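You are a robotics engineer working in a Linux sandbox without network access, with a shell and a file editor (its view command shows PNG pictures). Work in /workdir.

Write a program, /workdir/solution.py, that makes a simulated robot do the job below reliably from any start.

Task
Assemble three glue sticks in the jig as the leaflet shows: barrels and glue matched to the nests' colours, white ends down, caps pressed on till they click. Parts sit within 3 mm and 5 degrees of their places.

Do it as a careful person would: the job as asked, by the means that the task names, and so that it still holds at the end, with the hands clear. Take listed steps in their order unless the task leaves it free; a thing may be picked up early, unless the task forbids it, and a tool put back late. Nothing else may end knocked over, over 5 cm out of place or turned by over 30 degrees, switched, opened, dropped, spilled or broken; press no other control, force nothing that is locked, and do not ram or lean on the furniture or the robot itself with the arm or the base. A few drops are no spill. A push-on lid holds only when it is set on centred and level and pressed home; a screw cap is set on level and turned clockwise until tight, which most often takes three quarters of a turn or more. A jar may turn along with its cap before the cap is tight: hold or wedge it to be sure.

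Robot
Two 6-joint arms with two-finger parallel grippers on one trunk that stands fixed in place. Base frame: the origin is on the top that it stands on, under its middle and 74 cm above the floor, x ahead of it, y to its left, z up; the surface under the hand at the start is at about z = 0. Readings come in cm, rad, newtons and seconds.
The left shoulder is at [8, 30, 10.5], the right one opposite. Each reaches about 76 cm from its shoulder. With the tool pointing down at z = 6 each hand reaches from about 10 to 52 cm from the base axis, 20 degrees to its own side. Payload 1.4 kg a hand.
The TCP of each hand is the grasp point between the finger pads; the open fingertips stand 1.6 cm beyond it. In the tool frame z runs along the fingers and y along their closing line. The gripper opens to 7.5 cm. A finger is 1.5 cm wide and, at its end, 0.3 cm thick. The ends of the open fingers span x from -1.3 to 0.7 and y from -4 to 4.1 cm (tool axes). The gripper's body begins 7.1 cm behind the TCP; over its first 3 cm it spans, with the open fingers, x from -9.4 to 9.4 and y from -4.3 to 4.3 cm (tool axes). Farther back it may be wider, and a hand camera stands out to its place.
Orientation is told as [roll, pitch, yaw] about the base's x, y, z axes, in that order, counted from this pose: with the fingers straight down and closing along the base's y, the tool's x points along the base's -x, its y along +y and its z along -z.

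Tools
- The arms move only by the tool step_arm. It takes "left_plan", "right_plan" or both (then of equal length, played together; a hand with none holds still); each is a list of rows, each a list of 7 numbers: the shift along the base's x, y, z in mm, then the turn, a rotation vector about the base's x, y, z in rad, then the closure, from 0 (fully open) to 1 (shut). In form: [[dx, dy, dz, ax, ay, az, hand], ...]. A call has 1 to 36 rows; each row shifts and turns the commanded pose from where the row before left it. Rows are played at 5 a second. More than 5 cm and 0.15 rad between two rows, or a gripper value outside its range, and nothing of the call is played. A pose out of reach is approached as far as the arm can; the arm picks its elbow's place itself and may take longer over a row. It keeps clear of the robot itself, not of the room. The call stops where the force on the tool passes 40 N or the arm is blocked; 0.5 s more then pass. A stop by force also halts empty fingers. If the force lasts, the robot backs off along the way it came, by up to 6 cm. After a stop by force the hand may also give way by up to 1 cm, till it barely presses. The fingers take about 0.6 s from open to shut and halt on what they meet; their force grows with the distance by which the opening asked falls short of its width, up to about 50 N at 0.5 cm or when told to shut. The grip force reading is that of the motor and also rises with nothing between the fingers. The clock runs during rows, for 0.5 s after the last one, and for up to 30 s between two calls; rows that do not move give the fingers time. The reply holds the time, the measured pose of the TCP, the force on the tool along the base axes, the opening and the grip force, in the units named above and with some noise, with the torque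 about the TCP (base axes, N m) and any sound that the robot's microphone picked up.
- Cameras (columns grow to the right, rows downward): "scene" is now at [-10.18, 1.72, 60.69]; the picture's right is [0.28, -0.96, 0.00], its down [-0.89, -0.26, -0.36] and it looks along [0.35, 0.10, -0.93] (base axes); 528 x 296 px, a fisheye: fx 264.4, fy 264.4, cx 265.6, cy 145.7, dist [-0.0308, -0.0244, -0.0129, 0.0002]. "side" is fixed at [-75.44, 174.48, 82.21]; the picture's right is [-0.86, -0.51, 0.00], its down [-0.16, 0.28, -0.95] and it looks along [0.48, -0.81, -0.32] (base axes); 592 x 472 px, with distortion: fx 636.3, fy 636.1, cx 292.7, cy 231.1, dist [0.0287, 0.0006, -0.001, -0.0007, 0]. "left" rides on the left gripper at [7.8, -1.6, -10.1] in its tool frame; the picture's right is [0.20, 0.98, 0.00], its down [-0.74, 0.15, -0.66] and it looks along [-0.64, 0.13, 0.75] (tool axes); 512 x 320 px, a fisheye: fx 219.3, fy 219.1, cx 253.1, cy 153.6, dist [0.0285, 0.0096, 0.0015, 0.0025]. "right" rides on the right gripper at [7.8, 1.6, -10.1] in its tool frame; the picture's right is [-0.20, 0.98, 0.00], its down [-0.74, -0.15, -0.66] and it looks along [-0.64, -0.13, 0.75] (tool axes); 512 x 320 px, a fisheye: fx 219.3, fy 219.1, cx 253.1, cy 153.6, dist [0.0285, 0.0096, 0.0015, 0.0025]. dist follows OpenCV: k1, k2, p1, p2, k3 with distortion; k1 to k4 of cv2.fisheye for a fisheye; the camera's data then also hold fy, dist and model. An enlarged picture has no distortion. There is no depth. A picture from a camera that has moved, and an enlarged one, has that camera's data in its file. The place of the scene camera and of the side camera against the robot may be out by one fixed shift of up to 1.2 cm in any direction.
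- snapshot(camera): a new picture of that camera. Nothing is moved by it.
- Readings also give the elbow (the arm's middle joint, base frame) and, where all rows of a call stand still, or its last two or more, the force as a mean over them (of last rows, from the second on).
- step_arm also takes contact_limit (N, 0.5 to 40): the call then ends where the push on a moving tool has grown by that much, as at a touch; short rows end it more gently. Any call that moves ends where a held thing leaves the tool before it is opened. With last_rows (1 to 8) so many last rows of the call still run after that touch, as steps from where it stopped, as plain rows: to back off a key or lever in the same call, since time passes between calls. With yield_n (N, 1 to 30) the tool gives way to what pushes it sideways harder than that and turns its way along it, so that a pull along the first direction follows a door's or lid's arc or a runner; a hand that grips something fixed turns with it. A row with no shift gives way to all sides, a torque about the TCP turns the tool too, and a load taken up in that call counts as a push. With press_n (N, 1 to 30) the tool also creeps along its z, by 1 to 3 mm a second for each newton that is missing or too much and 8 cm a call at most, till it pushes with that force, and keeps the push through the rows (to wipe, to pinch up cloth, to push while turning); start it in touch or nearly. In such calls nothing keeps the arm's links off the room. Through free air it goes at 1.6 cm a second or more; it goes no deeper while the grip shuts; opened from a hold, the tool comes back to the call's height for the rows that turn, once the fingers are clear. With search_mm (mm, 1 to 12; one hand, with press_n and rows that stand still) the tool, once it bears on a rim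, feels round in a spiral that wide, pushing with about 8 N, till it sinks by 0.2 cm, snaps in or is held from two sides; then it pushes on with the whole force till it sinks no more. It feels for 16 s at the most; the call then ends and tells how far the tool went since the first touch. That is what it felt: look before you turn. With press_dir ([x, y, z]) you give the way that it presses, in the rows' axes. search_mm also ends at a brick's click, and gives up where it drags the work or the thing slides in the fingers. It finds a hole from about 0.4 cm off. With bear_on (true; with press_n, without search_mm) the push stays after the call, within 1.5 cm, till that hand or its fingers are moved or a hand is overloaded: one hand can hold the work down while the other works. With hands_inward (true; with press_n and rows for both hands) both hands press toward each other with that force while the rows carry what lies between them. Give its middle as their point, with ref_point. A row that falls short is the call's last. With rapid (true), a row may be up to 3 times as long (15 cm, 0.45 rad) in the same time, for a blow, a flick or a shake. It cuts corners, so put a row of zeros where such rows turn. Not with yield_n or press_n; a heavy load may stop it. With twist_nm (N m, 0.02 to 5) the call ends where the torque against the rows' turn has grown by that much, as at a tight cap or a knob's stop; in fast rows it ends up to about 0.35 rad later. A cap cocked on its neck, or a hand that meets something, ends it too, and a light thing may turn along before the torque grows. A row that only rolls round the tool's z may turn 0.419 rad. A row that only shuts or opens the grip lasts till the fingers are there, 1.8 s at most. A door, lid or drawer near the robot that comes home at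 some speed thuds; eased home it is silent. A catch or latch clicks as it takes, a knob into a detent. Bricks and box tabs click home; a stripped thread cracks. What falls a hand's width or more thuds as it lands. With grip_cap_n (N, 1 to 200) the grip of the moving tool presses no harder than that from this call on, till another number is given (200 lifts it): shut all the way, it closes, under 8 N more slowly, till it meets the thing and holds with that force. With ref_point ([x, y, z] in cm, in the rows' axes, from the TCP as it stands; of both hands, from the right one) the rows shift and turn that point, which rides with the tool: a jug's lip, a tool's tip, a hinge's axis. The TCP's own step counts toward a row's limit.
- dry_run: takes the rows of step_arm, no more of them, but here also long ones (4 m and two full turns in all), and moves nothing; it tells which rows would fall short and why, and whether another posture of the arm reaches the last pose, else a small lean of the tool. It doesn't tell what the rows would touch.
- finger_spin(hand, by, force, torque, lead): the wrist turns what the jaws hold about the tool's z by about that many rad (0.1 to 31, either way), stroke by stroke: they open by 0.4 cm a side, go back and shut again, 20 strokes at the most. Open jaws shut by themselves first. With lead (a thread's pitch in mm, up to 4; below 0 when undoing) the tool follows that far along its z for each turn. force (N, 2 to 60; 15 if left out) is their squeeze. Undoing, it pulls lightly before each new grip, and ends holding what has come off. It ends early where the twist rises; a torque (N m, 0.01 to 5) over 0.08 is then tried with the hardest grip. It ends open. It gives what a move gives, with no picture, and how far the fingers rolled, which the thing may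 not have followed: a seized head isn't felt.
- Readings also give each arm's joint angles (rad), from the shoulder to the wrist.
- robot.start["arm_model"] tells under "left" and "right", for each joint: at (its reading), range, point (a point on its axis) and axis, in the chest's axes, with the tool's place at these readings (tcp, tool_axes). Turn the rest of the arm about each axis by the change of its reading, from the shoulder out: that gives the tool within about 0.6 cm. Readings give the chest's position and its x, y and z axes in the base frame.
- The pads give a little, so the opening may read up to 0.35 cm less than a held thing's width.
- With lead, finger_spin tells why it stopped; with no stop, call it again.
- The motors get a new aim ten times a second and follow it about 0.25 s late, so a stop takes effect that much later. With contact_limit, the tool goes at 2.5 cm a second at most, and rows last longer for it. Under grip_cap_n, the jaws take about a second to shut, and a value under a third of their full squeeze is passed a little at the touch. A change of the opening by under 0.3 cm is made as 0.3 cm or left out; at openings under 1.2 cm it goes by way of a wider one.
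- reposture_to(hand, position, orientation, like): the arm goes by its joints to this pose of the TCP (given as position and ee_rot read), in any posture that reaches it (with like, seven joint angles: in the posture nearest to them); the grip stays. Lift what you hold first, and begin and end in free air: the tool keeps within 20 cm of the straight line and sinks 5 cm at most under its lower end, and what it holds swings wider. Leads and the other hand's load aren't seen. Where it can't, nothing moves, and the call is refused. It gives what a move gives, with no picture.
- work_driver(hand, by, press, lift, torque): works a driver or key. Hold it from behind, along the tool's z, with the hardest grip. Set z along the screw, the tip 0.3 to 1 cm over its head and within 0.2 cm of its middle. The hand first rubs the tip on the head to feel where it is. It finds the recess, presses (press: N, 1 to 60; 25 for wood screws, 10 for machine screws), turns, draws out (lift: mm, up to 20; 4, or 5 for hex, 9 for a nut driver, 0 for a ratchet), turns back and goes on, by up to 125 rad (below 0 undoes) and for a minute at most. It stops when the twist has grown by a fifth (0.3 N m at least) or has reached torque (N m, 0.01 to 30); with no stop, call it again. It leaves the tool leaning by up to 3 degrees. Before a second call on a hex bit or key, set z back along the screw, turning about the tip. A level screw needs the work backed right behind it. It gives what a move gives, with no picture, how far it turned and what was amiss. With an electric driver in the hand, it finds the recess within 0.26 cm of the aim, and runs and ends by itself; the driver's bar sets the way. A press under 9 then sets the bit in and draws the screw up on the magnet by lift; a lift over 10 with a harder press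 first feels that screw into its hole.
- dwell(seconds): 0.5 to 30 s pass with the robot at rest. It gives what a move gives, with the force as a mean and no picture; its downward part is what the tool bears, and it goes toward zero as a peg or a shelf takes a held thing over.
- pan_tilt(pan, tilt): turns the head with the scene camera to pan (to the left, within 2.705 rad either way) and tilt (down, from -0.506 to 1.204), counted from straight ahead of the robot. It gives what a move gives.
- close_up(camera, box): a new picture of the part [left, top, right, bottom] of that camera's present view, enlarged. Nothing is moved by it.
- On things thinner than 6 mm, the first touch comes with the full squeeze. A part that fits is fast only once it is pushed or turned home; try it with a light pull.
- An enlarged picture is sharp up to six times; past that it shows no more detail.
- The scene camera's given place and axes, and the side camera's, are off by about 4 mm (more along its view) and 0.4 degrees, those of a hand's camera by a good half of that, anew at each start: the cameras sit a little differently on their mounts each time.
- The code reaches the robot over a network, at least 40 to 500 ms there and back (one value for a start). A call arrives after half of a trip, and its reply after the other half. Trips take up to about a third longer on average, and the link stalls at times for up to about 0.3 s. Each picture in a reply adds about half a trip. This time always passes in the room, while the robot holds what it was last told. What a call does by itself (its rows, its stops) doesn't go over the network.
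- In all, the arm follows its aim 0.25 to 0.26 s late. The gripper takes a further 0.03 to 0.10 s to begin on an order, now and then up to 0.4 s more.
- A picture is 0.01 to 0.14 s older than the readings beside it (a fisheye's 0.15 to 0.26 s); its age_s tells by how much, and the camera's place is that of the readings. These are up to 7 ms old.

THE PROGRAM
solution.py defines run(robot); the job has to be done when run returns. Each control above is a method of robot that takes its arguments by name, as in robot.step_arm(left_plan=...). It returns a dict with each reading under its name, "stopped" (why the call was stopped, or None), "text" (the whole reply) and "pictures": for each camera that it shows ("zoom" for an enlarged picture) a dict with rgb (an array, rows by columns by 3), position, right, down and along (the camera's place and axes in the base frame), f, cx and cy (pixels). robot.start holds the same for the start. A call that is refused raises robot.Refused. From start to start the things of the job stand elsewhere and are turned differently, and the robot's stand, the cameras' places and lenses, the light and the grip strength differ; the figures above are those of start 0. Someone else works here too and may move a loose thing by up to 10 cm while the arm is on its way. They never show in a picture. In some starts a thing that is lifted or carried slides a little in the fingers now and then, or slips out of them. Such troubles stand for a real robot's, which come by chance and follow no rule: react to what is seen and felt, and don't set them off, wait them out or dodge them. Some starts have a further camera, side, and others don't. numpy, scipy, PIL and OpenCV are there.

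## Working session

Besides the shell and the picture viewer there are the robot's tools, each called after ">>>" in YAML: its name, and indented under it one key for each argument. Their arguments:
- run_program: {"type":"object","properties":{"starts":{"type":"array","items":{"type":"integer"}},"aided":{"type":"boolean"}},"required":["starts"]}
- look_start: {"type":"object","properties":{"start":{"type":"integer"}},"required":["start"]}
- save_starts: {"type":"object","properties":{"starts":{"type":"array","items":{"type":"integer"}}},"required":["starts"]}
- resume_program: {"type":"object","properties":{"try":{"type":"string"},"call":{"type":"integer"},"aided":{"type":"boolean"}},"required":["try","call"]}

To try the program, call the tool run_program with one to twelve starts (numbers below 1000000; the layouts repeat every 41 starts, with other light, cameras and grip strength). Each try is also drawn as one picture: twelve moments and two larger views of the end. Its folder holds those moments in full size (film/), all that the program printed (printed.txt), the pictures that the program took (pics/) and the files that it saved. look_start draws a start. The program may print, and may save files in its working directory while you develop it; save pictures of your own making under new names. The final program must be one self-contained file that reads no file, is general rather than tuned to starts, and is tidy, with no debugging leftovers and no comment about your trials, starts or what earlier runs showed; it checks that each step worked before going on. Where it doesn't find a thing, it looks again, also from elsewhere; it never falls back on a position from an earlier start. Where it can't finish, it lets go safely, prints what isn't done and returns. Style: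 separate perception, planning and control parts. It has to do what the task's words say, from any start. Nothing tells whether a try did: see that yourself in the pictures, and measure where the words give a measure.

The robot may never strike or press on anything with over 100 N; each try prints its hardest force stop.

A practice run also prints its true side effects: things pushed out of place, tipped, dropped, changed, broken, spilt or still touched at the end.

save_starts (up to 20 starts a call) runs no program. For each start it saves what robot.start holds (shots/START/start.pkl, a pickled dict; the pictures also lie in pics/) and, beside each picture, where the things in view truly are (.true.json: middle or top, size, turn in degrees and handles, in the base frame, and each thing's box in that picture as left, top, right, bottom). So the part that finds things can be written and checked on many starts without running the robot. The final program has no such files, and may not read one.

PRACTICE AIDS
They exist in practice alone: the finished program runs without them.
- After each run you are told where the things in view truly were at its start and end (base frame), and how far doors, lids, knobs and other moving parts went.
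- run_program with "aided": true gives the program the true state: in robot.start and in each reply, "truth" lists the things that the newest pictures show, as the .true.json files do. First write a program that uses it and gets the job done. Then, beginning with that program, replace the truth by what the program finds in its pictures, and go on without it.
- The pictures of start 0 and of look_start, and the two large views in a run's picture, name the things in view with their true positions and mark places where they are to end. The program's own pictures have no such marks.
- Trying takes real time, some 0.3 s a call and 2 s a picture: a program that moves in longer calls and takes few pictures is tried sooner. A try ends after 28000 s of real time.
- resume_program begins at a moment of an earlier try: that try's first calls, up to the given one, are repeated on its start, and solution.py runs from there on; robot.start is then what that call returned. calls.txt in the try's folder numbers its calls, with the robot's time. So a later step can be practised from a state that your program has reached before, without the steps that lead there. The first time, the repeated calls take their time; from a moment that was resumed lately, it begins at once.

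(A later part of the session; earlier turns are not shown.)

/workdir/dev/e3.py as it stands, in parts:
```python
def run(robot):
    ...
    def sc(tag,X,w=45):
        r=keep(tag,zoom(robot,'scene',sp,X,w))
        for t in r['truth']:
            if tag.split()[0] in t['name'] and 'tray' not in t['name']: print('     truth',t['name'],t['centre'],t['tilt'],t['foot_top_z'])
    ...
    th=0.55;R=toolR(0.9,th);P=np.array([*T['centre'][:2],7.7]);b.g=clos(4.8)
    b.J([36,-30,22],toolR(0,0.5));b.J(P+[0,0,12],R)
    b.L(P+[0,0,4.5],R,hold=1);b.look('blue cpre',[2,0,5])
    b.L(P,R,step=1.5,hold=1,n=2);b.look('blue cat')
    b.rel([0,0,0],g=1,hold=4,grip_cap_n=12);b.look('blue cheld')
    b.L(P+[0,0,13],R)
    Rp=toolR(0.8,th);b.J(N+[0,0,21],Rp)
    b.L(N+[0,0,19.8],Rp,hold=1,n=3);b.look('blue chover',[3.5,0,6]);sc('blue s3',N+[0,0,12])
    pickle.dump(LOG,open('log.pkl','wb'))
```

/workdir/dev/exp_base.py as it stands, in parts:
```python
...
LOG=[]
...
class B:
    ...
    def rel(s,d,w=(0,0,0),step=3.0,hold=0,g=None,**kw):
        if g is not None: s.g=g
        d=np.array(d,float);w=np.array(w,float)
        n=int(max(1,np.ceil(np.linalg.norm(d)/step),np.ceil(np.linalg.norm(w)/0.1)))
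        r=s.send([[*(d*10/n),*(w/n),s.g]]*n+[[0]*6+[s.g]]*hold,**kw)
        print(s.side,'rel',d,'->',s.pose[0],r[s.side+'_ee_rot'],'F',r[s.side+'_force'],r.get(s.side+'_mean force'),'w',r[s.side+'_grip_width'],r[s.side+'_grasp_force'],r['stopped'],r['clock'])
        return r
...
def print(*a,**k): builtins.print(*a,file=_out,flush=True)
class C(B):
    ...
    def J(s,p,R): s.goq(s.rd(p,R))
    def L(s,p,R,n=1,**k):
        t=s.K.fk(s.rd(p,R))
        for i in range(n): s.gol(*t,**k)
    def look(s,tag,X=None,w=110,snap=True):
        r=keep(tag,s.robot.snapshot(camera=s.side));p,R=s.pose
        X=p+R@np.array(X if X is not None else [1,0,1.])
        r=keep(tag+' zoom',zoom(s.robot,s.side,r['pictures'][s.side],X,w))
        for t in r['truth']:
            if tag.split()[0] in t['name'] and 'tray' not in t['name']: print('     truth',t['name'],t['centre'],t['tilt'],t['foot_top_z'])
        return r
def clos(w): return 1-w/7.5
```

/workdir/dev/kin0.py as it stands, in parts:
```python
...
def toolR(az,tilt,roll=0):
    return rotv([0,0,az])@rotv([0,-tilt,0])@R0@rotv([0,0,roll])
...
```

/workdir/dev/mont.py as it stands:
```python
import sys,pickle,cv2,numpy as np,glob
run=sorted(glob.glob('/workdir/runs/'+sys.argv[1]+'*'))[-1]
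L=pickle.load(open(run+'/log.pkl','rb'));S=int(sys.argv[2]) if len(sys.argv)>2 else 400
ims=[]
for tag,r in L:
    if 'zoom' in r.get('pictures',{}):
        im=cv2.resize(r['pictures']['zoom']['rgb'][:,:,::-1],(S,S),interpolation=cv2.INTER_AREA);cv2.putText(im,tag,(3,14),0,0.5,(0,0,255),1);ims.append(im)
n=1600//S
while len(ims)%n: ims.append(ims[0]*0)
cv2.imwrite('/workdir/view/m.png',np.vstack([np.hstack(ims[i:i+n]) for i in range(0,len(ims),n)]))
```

```bash
cd /workdir; cut -c1-200 runs/008*/out.txt | grep -v goq; python3 dev/mont.py 008
```

```text
left rel [ 0.084 -0.1   -4.497] -> [28.86 28.1   7.16] [-0.026, 0.214, 0.072] F [-2.2, -0.4, -0.8] None w 5.19 0.1 None 5.3
     truth blue stick barrel [28.9, 29.0, 2.6] 91 [0.9, 4.3]
     truth blue glue core [15.7, -9.8, 4.8] 0 [0.4, 9.2]
left rel [ 0.137  0.028 -4.503] -> [28.89 28.12  2.83] [-0.016, 0.388, 0.073] F [0.0, -0.1, -0.2] None w 5.19 0.1 None 7.1
left rel [ 0.107  0.008 -0.173] -> [28.93 28.17  2.76] [-0.016, 0.389, 0.073] F [-0.4, 0.9, 0.1] None w 5.19 0.1 None 8.1
     truth blue stick barrel [28.9, 29.0, 2.6] 91 [0.9, 4.3]
     truth blue glue core [15.7, -9.8, 4.8] 0 [0.4, 9.2]
left rel [0. 0. 0.] -> [28.85 28.56  2.81] [0.002, 0.393, 0.068] F [-2.4, 1.9, 0.6] [-2.11, 0.95, 0.1] w 3.15 24.4 None 10.5
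     truth blue stick barrel [28.9, 28.9, 2.7] 91 [0.9, 4.4]
     truth blue glue core [15.7, -9.8, 4.8] 0 [0.4, 9.2]
left rel [ 0.065 -0.43   4.881] -> [29.23 27.83  7.24] [-0.049, 0.173, 0.07] F [4.1, -0.4, 0.2] None w 3.15 24.9 None 12.1
left rel [-0.513  0.304 10.539] -> [28.61 28.04 17.76] [-0.072, -0.413, 0.072] F [2.7, -0.9, 2.2] None w 3.15 24.4 None 13.8
left rel [-0.148 -0.075 -7.231] -> [27.27 -8.05 10.76] [-0.208, -1.188, -0.819] F [1.9, -0.8, 0.5] None w 3.15 24.3 None 20.2
left rel [ 0.112  0.035 -0.071] -> [27.29 -7.98 10.38] [-0.197, -1.176, -0.827] F [-3.0, 3.6, -0.3] None w 3.15 24.0 None 21.2
     truth blue stick barrel [28.1, -7.9, 9.4] 2 [4.1, 14.6]
     truth blue glue core [15.7, -9.8, 4.8] 0 [0.4, 9.2]
     truth blue stick barrel [28.1, -7.9, 9.4] 2 [4.1, 14.6]
     truth blue glue core [15.7, -9.8, 4.8] 0 [0.4, 9.2]
   >> ["stopped in row 6 (left hand): the force on the tool changed by as much as was asked; the commanded pose now lies on the row's line, as far along as the tool got"]
left rel [ 0.  0. -3.] -> [27.39 -8.11  9.99] [-0.206, -1.189, -0.819] F [1.0, -0.6, -0.2] None w 3.15 24.3 stopped in row 6 (left hand): the force on the tool changed by as much as was asked; the com
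     truth blue stick barrel [28.1, -8.0, 9.0] 6 [3.6, 14.3]
     truth blue glue core [15.7, -9.8, 4.8] 0 [0.4, 9.2]
left rel [0. 0. 0.] -> [27.42 -8.05  9.95] [-0.196, -1.179, -0.829] F [0.3, -0.4, -1.0] [0.09, -0.43, -0.92] w 5.55 0.2 None 24.9
     truth blue stick barrel [28.0, -7.5, 6.4] 0 [1.2, 11.6]
     truth blue glue core [15.7, -9.8, 4.8] 0 [0.4, 9.2]
left rel [-2.986  4.65   5.337] -> [24.66 -3.48 15.59] [-0.2, -1.192, -0.826] F [1.7, -1.8, -0.5] None w 5.55 0.0 None 26.3
left rel [0. 0. 8.] -> [24.52 -3.35 23.18] [-0.19, -1.182, -0.838] F [0.3, 0.6, -2.2] None w 5.55 0.1 None 27.5
     truth blue stick barrel [28.0, -7.5, 6.4] 0 [1.2, 11.6]
     truth blue glue core [15.7, -9.8, 4.8] 0 [0.4, 9.2]
right rel [ 0.072  0.147 -7.581] -> [ 15.68 -10.19  12.61] [-0.004, -0.541, 0.881] F [-1.2, -0.8, 0.6] None w 4.8 0.0 None 40.3
     truth blue stick barrel [28.0, -7.5, 6.4] 0 [1.2, 11.6]
     truth blue glue core [15.7, -9.8, 4.8] 0 [0.4, 9.2]
right rel [ 0.106  0.085 -4.532] -> [ 15.96 -10.2    8.11] [0.0, -0.541, 0.879] F [-2.9, -1.6, -1.5] None w 4.8 0.0 None 42.1
right rel [-0.174  0.095 -0.032] -> [ 15.75 -10.11   8.05] [0.0, -0.539, 0.883] F [-0.2, -1.0, 0.6] None w 4.8 0.0 None 43.1
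     truth blue stick barrel [28.0, -7.5, 6.4] 0 [1.2, 11.6]
     truth blue glue core [15.7, -9.8, 4.8] 0 [0.4, 9.2]
right rel [0. 0. 0.] -> [ 15.73 -10.08   8.01] [0.0, -0.538, 0.885] F [0.4, 0.7, 1.2] [0.0, -0.04, 0.18] w 2.31 10.4 None 46.5
     truth blue stick barrel [28.0, -7.5, 6.4] 0 [1.2, 11.6]
     truth blue glue core [15.5, -9.6, 4.8] 0 [0.4, 9.2]
right rel [-0.009 -0.18  13.043] -> [ 15.66 -10.21  20.81] [0.005, -0.532, 0.881] F [-0.2, -1.1, -3.5] None w 2.31 10.0 None 48.3
right rel [ 0.178  0.346 -1.255] -> [28.09 -7.83 20.26] [0.009, -0.54, 0.78] F [1.1, 0.5, -0.6] None w 2.31 10.2 None 51.3
right rel [-0.142 -0.134 -0.095] -> [28.01 -7.87 20.01] [0.007, -0.534, 0.78] F [0.3, 1.3, 0.1] None w 2.31 10.5 None 52.3
right rel [-0.062 -0.094  0.155] -> [27.99 -7.89 20.08] [0.007, -0.538, 0.78] F [0.1, -0.2, -0.5] None w 2.31 10.4 None 53.2
     truth blue stick barrel [28.0, -7.5, 6.4] 0 [1.2, 11.6]
     truth blue glue core [27.8, -7.3, 17.1] 0 [12.6, 21.5]
     truth blue stick barrel [28.0, -7.5, 6.4] 0 [1.2, 11.6]
     truth blue glue core [27.8, -7.3, 17.1] 0 [12.6, 21.5]
```

View /workdir/view/m.png

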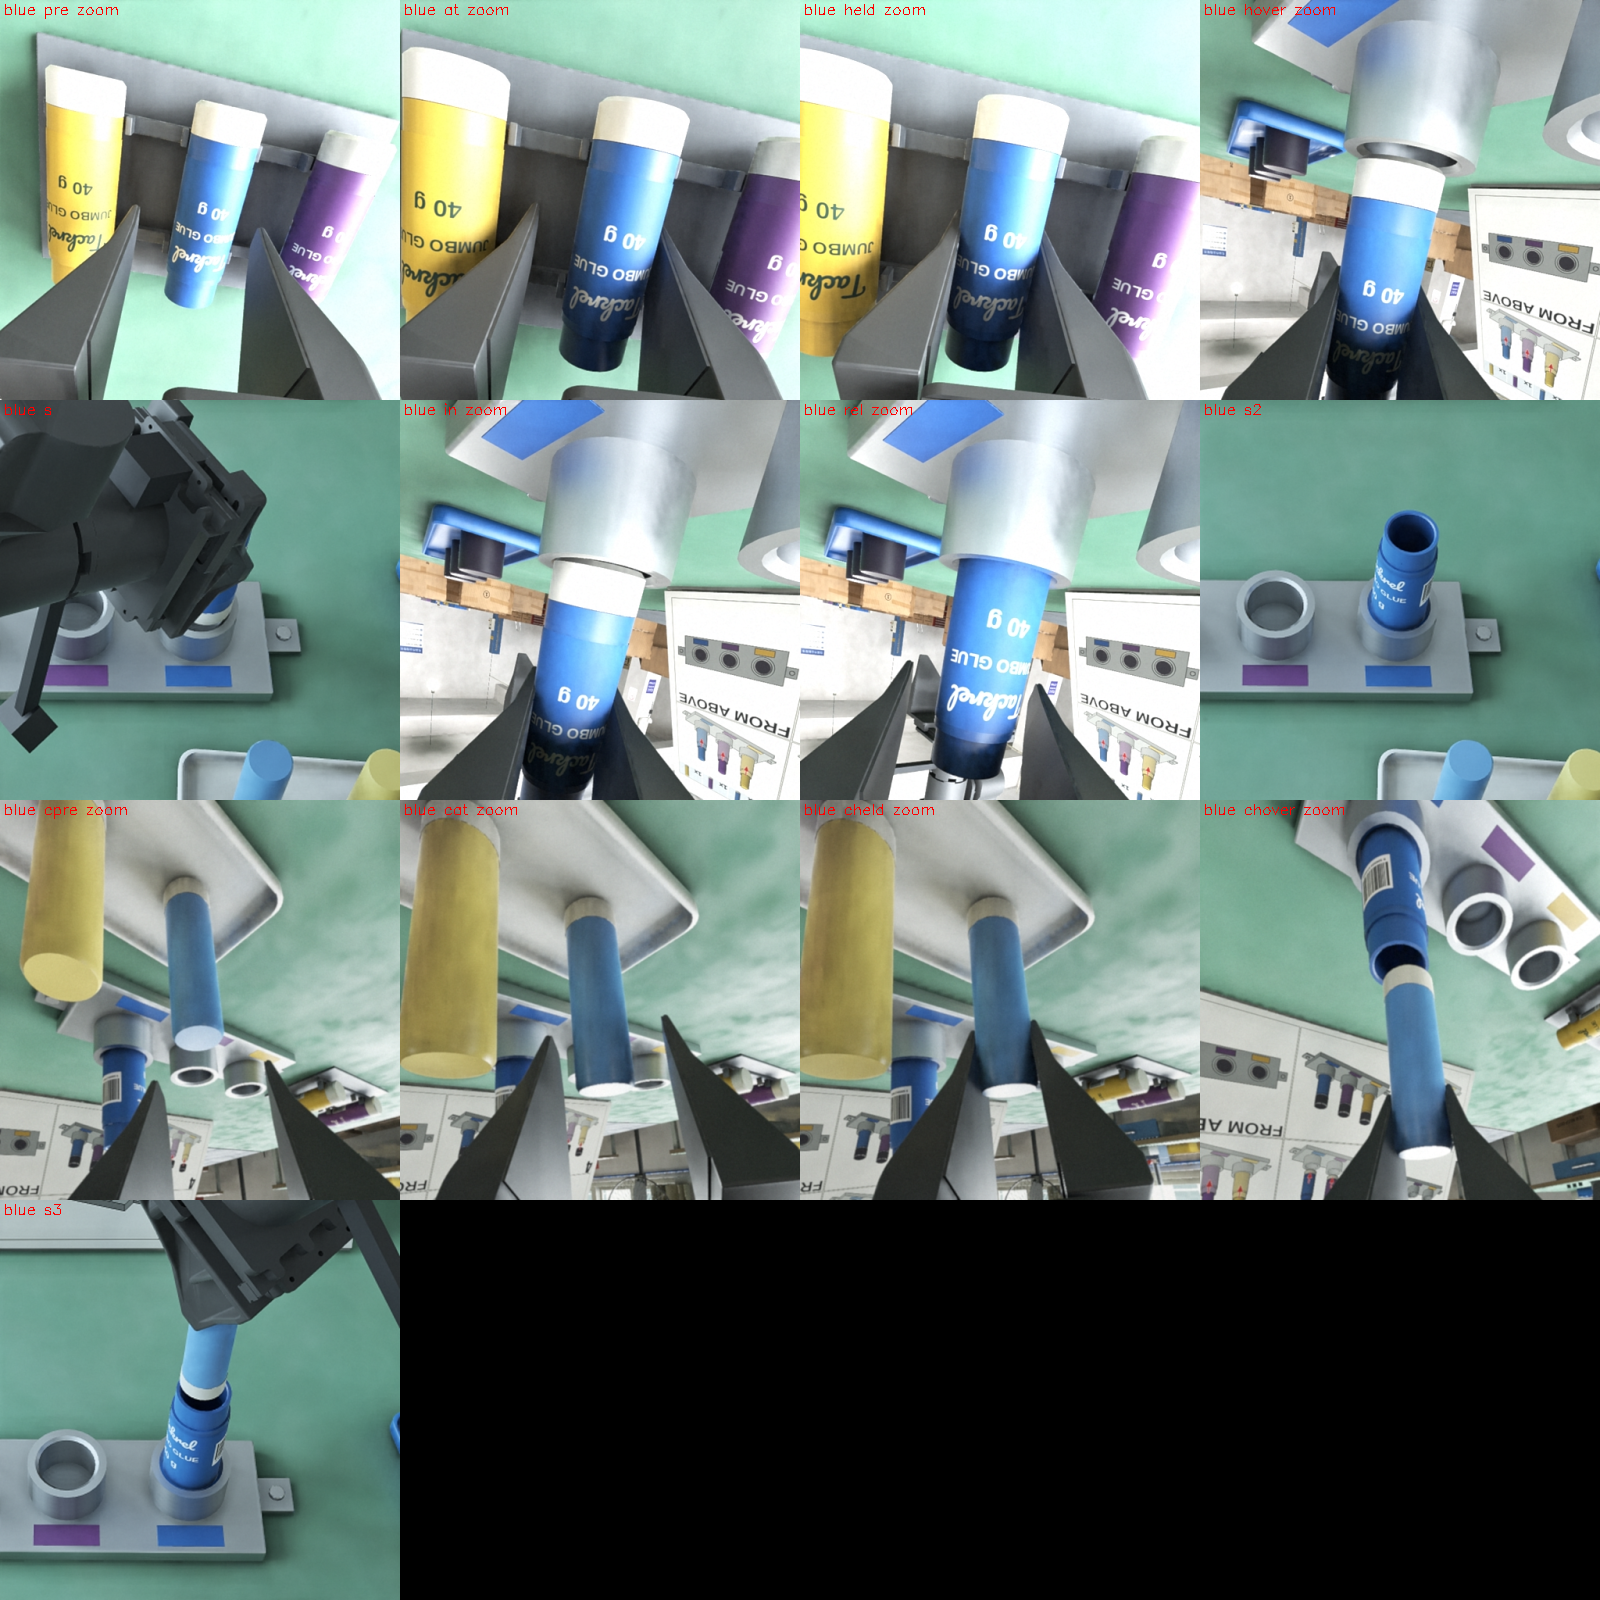

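```bash
cd /workdir/dev; python3 - <<'EOF'
s=open('e3.py').read()
s=s.replace("    pickle.dump(LOG,open('log.pkl','wb'))\n","""    LOG.clear();print('=====')
    def tr(r,name,near):
        return min([t for t in r['truth'] if t['name']==name],key=lambda t:np.linalg.norm(np.array(t['centre'])-near))
    b.look('blue m',[3.5,0,6],45)
    b.rel([0.2,-0.2,-0.6]);r=b.look('blue c2',[3.5,0,6],45)
    b.rel([0,0,-2.0],step=0.3,contact_limit=8,hold=2);r=b.look('blue c3',[3.5,0,6])
    b.rel([0,0,-3.5],step=0.4,contact_limit=8,hold=2);r=b.look('blue c4',[2,0,3])
    b.rel([0,0,0],g=clos(4.5),hold=2);r=b.look('blue c5',[2,0,3])
    b.rel([0,0,3],hold=1);r=b.look('blue c6',[2,0,5],60)
    b.rel([0,0,5]);sc('blue s4',N+[0,0,10])
    th=0.4;R=toolR(0.2,th);P=np.array([30.4,-25.7,2.8]);b.g=clos(5.4)
    b.J(P+[0,0,15],R)
    b.L(P+[0,0,5],R,hold=1);b.look('cap pre',[2,0,5])
    b.L(P,R,step=1.5,hold=1,n=2);b.look('cap at')
    b.rel([0,0,0],g=1,hold=4,grip_cap_n=25);r=b.look('cap held',w=60)
    b.L(P+[0,0,14],R)
    Rp=toolR(0.8,th);b.J(N+[0,0,17],Rp)
    b.L(N+[0,0,15.5],Rp,hold=1,n=2);r=b.look('cap hover',[1,0,3],80)
    for i in range(2):
        c=np.array(tr(r,'jumbo stick cap',N+[0,0,14])['centre'])
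        b.rel([*(N-c)[:2],-0.2],hold=1);r=b.look('cap hover2',[1,0,3],60)
    b.rel([0,0,-3.5],step=0.3,contact_limit=8,hold=2);r=b.look('cap touch',[1,0,3],80)
    for f in (8,14,20,26,30):
        r=b.rel([0,0,0],hold=5,press_n=f,press_dir=[0,0,-1]);rr=b.look('cap p%d'%f,[1,0,3],80)
        if 'click' in r['text']: break
    b.rel([0,0,0],g=clos(5.5),hold=2);b.rel([0,0,4]);b.look('cap done',[2,0,5],80);sc('cap s5',N+[0,0,10])
    pickle.dump(LOG,open('log.pkl','wb'))
""")
open('e4.py','w').write(s)
s=open('exp_base.py').read()
s=s.replace("and 'tray' not in t['name']: print","and 'tray' not in t['name'] and t['centre'][2]>3: print")
open('exp_base.py','w').write(s)
EOF
cat kin0.py exp_base.py e4.py > ../solution.py
```

```text
(no output)
```

>>> run_program:
  starts: [17]
  aided: true

```text
start 17: the program ran to its end; ended at 101 s after 116 calls; force stops 0; side effects: none; picture: runs/009_start17/film.png
truly, at the start (base frame, cm): yellow stick barrel middle [28.9, 22.5, 2.6], turned -90.0 degrees; yellow glue core middle [15.3, -15.8, 4.8], turned -94.0 degrees; purple stick barrel middle [28.9, 35.5, 2.6], turned -90.0 degrees; purple glue core middle [14.8, -21.8, 4.8], turned -94.0 degrees; blue stick barrel middle [28.9, 29.0, 2.6], turned -90.0 degrees; blue glue core middle [15.7, -9.8, 4.8], turned -94.0 degrees; jumbo stick cap middle [30.4, -25.7, 1.9], turned -80.0 degrees; jumbo stick cap middle [31.5, -31.6, 1.9], turned -80.0 degrees; jumbo stick cap middle [32.6, -37.5, 1.9], turned -80.0 degrees; stick cap tray middle [31.5, -31.6, 0.6], turned -80.0 degrees; glue core tray middle [15.3, -15.8, 0.6], turned -94.0 degrees; leaflet middle [58.2, 0.0, 13.3], turned -89.0 degrees
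truly, at the end (base frame, cm): yellow stick barrel middle [28.9, 22.5, 2.6], turned -90.0 degrees; yellow glue core middle [15.2, -15.8, 4.8], turned -94.0 degrees; purple stick barrel middle [28.9, 35.5, 2.6], turned -90.0 degrees; purple glue core middle [14.8, -21.8, 4.8], turned -94.0 degrees; blue stick barrel middle [27.1, -16.2, 2.2], turned 156.0 degrees; blue glue core middle [21.4, -5.7, 1.2], turned 2.0 degrees; jumbo stick cap middle [38.5, 10.1, 1.8], turned -105.0 degrees; jumbo stick cap middle [31.5, -31.6, 1.9], turned -80.0 degrees; jumbo stick cap middle [32.6, -37.5, 1.9], turned -80.0 degrees; glue core tray middle [15.2, -15.8, 0.6], turned -94.0 degrees; stick cap tray middle [31.5, -31.6, 0.6], turned -80.0 degrees; leaflet middle [58.2, 0.0, 13.3], turned -89.0 degrees
```

```bash
cd /workdir; sed -n '/=====/,$p' runs/009*/out.txt | cut -c1-260 | grep -v goq | grep -v 'truth blue stick barrel \[28.0, -7.5, 6.4\] 0'; python3 dev/mont.py 009 320
```

```text
=====
     truth blue stick barrel [28.3, -9.4, 8.0] 26 [2.3, 13.6]
     truth blue glue core [27.8, -7.3, 17.1] 1 [12.7, 21.5]
right rel [ 0.2 -0.2 -0.6] -> [28.24 -8.09 19.68] [0.004, -0.541, 0.78] F [1.5, 3.7, 2.0] None w 2.31 10.4 None 55.2
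     truth blue stick barrel [28.3, -9.4, 8.0] 26 [2.3, 13.6]
     truth blue glue core [28.0, -7.4, 16.7] 1 [12.3, 21.2]
right rel [ 0.  0. -2.] -> [28.21 -8.07 17.72] [0.003, -0.539, 0.782] F [1.4, 1.7, -0.3] [0.45, 0.86, 0.7] w 2.31 10.4 None 57.8
     truth blue stick barrel [28.3, -9.4, 8.0] 26 [2.3, 13.6]
     truth blue glue core [28.1, -7.5, 14.8] 1 [10.3, 19.2]
right rel [ 0.   0.  -3.5] -> [28.39 -7.68 14.61] [0.012, -0.567, 0.782] F [1.2, 0.2, 0.2] [0.58, 1.3, 1.22] w 2.31 10.3 None 60.9
     truth blue stick barrel [28.5, -10.1, 7.5] 39 [2.1, 13.0]
     truth blue glue core [28.3, -7.0, 11.7] 2 [7.2, 16.2]
right rel [0. 0. 0.] -> [28.31 -7.77 14.6 ] [0.012, -0.56, 0.782] F [0.2, 0.6, 0.1] [-0.25, 0.18, 0.07] w 4.5 0.0 None 62.5
right rel [0. 0. 3.] -> [28.07 -7.97 17.37] [0.011, -0.551, 0.786] F [-1.8, -1.5, -2.9] None w 4.5 0.1 None 63.6
right rel [0. 0. 5.] -> [28.19 -8.03 22.22] [0.011, -0.551, 0.786] F [-0.7, -2.0, -1.8] None w 4.5 0.0 None 64.9
     truth blue stick barrel [27.1, -16.2, 2.2] 98 [-0.8, 5.3]
     truth blue glue core [21.4, -5.7, 1.2] 90 [-0.5, 3.0]
right rel [ -0.088  -0.076 -10.015] -> [ 30.03 -25.99   8.63] [0.002, -0.391, 0.182] F [-0.7, 0.3, 0.1] None w 5.4 0.1 None 69.3
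right rel [ 0.246  0.046 -5.436] -> [ 30.39 -25.99   3.02] [0.0, -0.384, 0.181] F [-0.2, 0.8, 1.9] None w 5.4 0.0 None 71.1
right rel [-0.114  0.046  0.174] -> [ 30.28 -26.01   2.99] [0.005, -0.38, 0.178] F [2.8, 0.3, -0.5] None w 5.4 0.0 None 72.1
right rel [0. 0. 0.] -> [ 30.27 -25.92   2.96] [0.009, -0.386, 0.178] F [0.2, -1.9, 0.0] [-0.19, 0.14, -0.2] w 3.45 21.4 None 74.9
right rel [-0.192 -0.056 14.252] -> [ 29.81 -25.91  17.1 ] [0.01, -0.384, 0.18] F [-1.0, 0.5, -2.8] None w 3.45 21.1 None 76.7
right rel [ 0.063  0.202 -1.723] -> [28.04 -7.82 16.  ] [0.0, -0.389, 0.78] F [0.5, 0.2, 0.4] None w 3.45 21.3 None 80.5
right rel [-0.067 -0.118 -0.083] -> [27.93 -7.88 15.73] [0.0, -0.384, 0.782] F [0.5, -0.3, 0.3] None w 3.45 21.9 None 81.5
     truth jumbo stick cap [27.9, -7.3, 14.4] 1 [12.9, 15.9]
right rel [ 0.1 -0.2 -0.2] -> [27.96 -8.02 15.52] [-0.002, -0.38, 0.78] F [0.0, 1.0, 0.5] None w 3.45 21.3 None 82.7
     truth jumbo stick cap [27.8, -7.4, 14.2] 1 [12.7, 15.7]
right rel [ 0.2 -0.1 -0.2] -> [28.34 -8.24 15.34] [0.002, -0.382, 0.783] F [0.4, 0.2, 0.9] None w 3.45 21.2 None 83.9
     truth jumbo stick cap [28.2, -7.7, 14.0] 1 [12.5, 15.5]
right rel [ 0.   0.  -3.5] -> [28.4  -8.24 11.98] [-0.002, -0.386, 0.786] F [0.9, 0.2, 0.4] [0.19, 0.61, 0.61] w 3.45 21.1 None 87.5
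     truth jumbo stick cap [28.3, -7.7, 10.7] 1 [9.2, 12.2]
right rel [0. 0. 0.] -> [28.4  -8.25 10.1 ] [-0.002, -0.389, 0.785] F [0.4, 0.3, 0.1] [0.61, 1.17, 1.54] w 3.45 21.7 None 89.5
     truth jumbo stick cap [28.3, -7.8, 8.8] 1 [7.3, 10.3]
right rel [0. 0. 0.] -> [28.43 -8.1   6.72] [-0.002, -0.394, 0.787] F [0.8, -0.7, 2.8] [-0.08, 0.31, 1.99] w 3.45 21.5 None 91.5
     truth jumbo stick cap [28.4, -7.7, 5.4] 1 [3.9, 6.9]
right rel [0. 0. 0.] -> [28.52 -8.1   6.65] [-0.002, -0.417, 0.783] F [-3.6, -2.8, 15.7] [-2.76, -2.21, 15.0] w 3.45 21.5 None 93.5
     truth jumbo stick cap [28.5, -7.7, 5.4] 2 [3.9, 7.0]
right rel [0. 0. 0.] -> [29.1  -7.47  5.82] [-0.002, -0.464, 0.785] F [-4.5, -4.1, 19.1] [-4.47, -4.96, 20.35] w 3.39 23.5 None 96.2
     truth jumbo stick cap [28.9, -7.2, 5.5] 0 [4.0, 6.9]
right rel [0. 0. 0.] -> [29.72 -6.8   5.22] [0.002, -0.506, 0.785] F [-6.3, -5.8, 23.7] [-5.98, -6.41, 25.39] w 3.39 23.6 None 98.2
     truth jumbo stick cap [29.5, -6.6, 5.5] 0 [4.0, 6.9]
right rel [0. 0. 0.] -> [30.09 -6.58  2.81] [0.01, -0.49, 0.779] F [-1.2, -1.9, 11.5] [-1.93, -4.01, 15.86] w 5.49 0.0 None 99.8
right rel [0. 0. 4.] -> [28.2  -8.16  4.41] [0.014, -0.386, 0.778] F [0.1, -0.3, -2.1] None w 5.49 0.1 None 100.8
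     truth jumbo stick cap [38.4, 9.9, 1.8] 90 [-0.5, 4.1]
     truth jumbo stick cap [31.5, -31.6, 1.9] 0 [0.4, 3.3]
     truth jumbo stick cap [32.6, -37.5, 1.9] 0 [0.4, 3.3]
```

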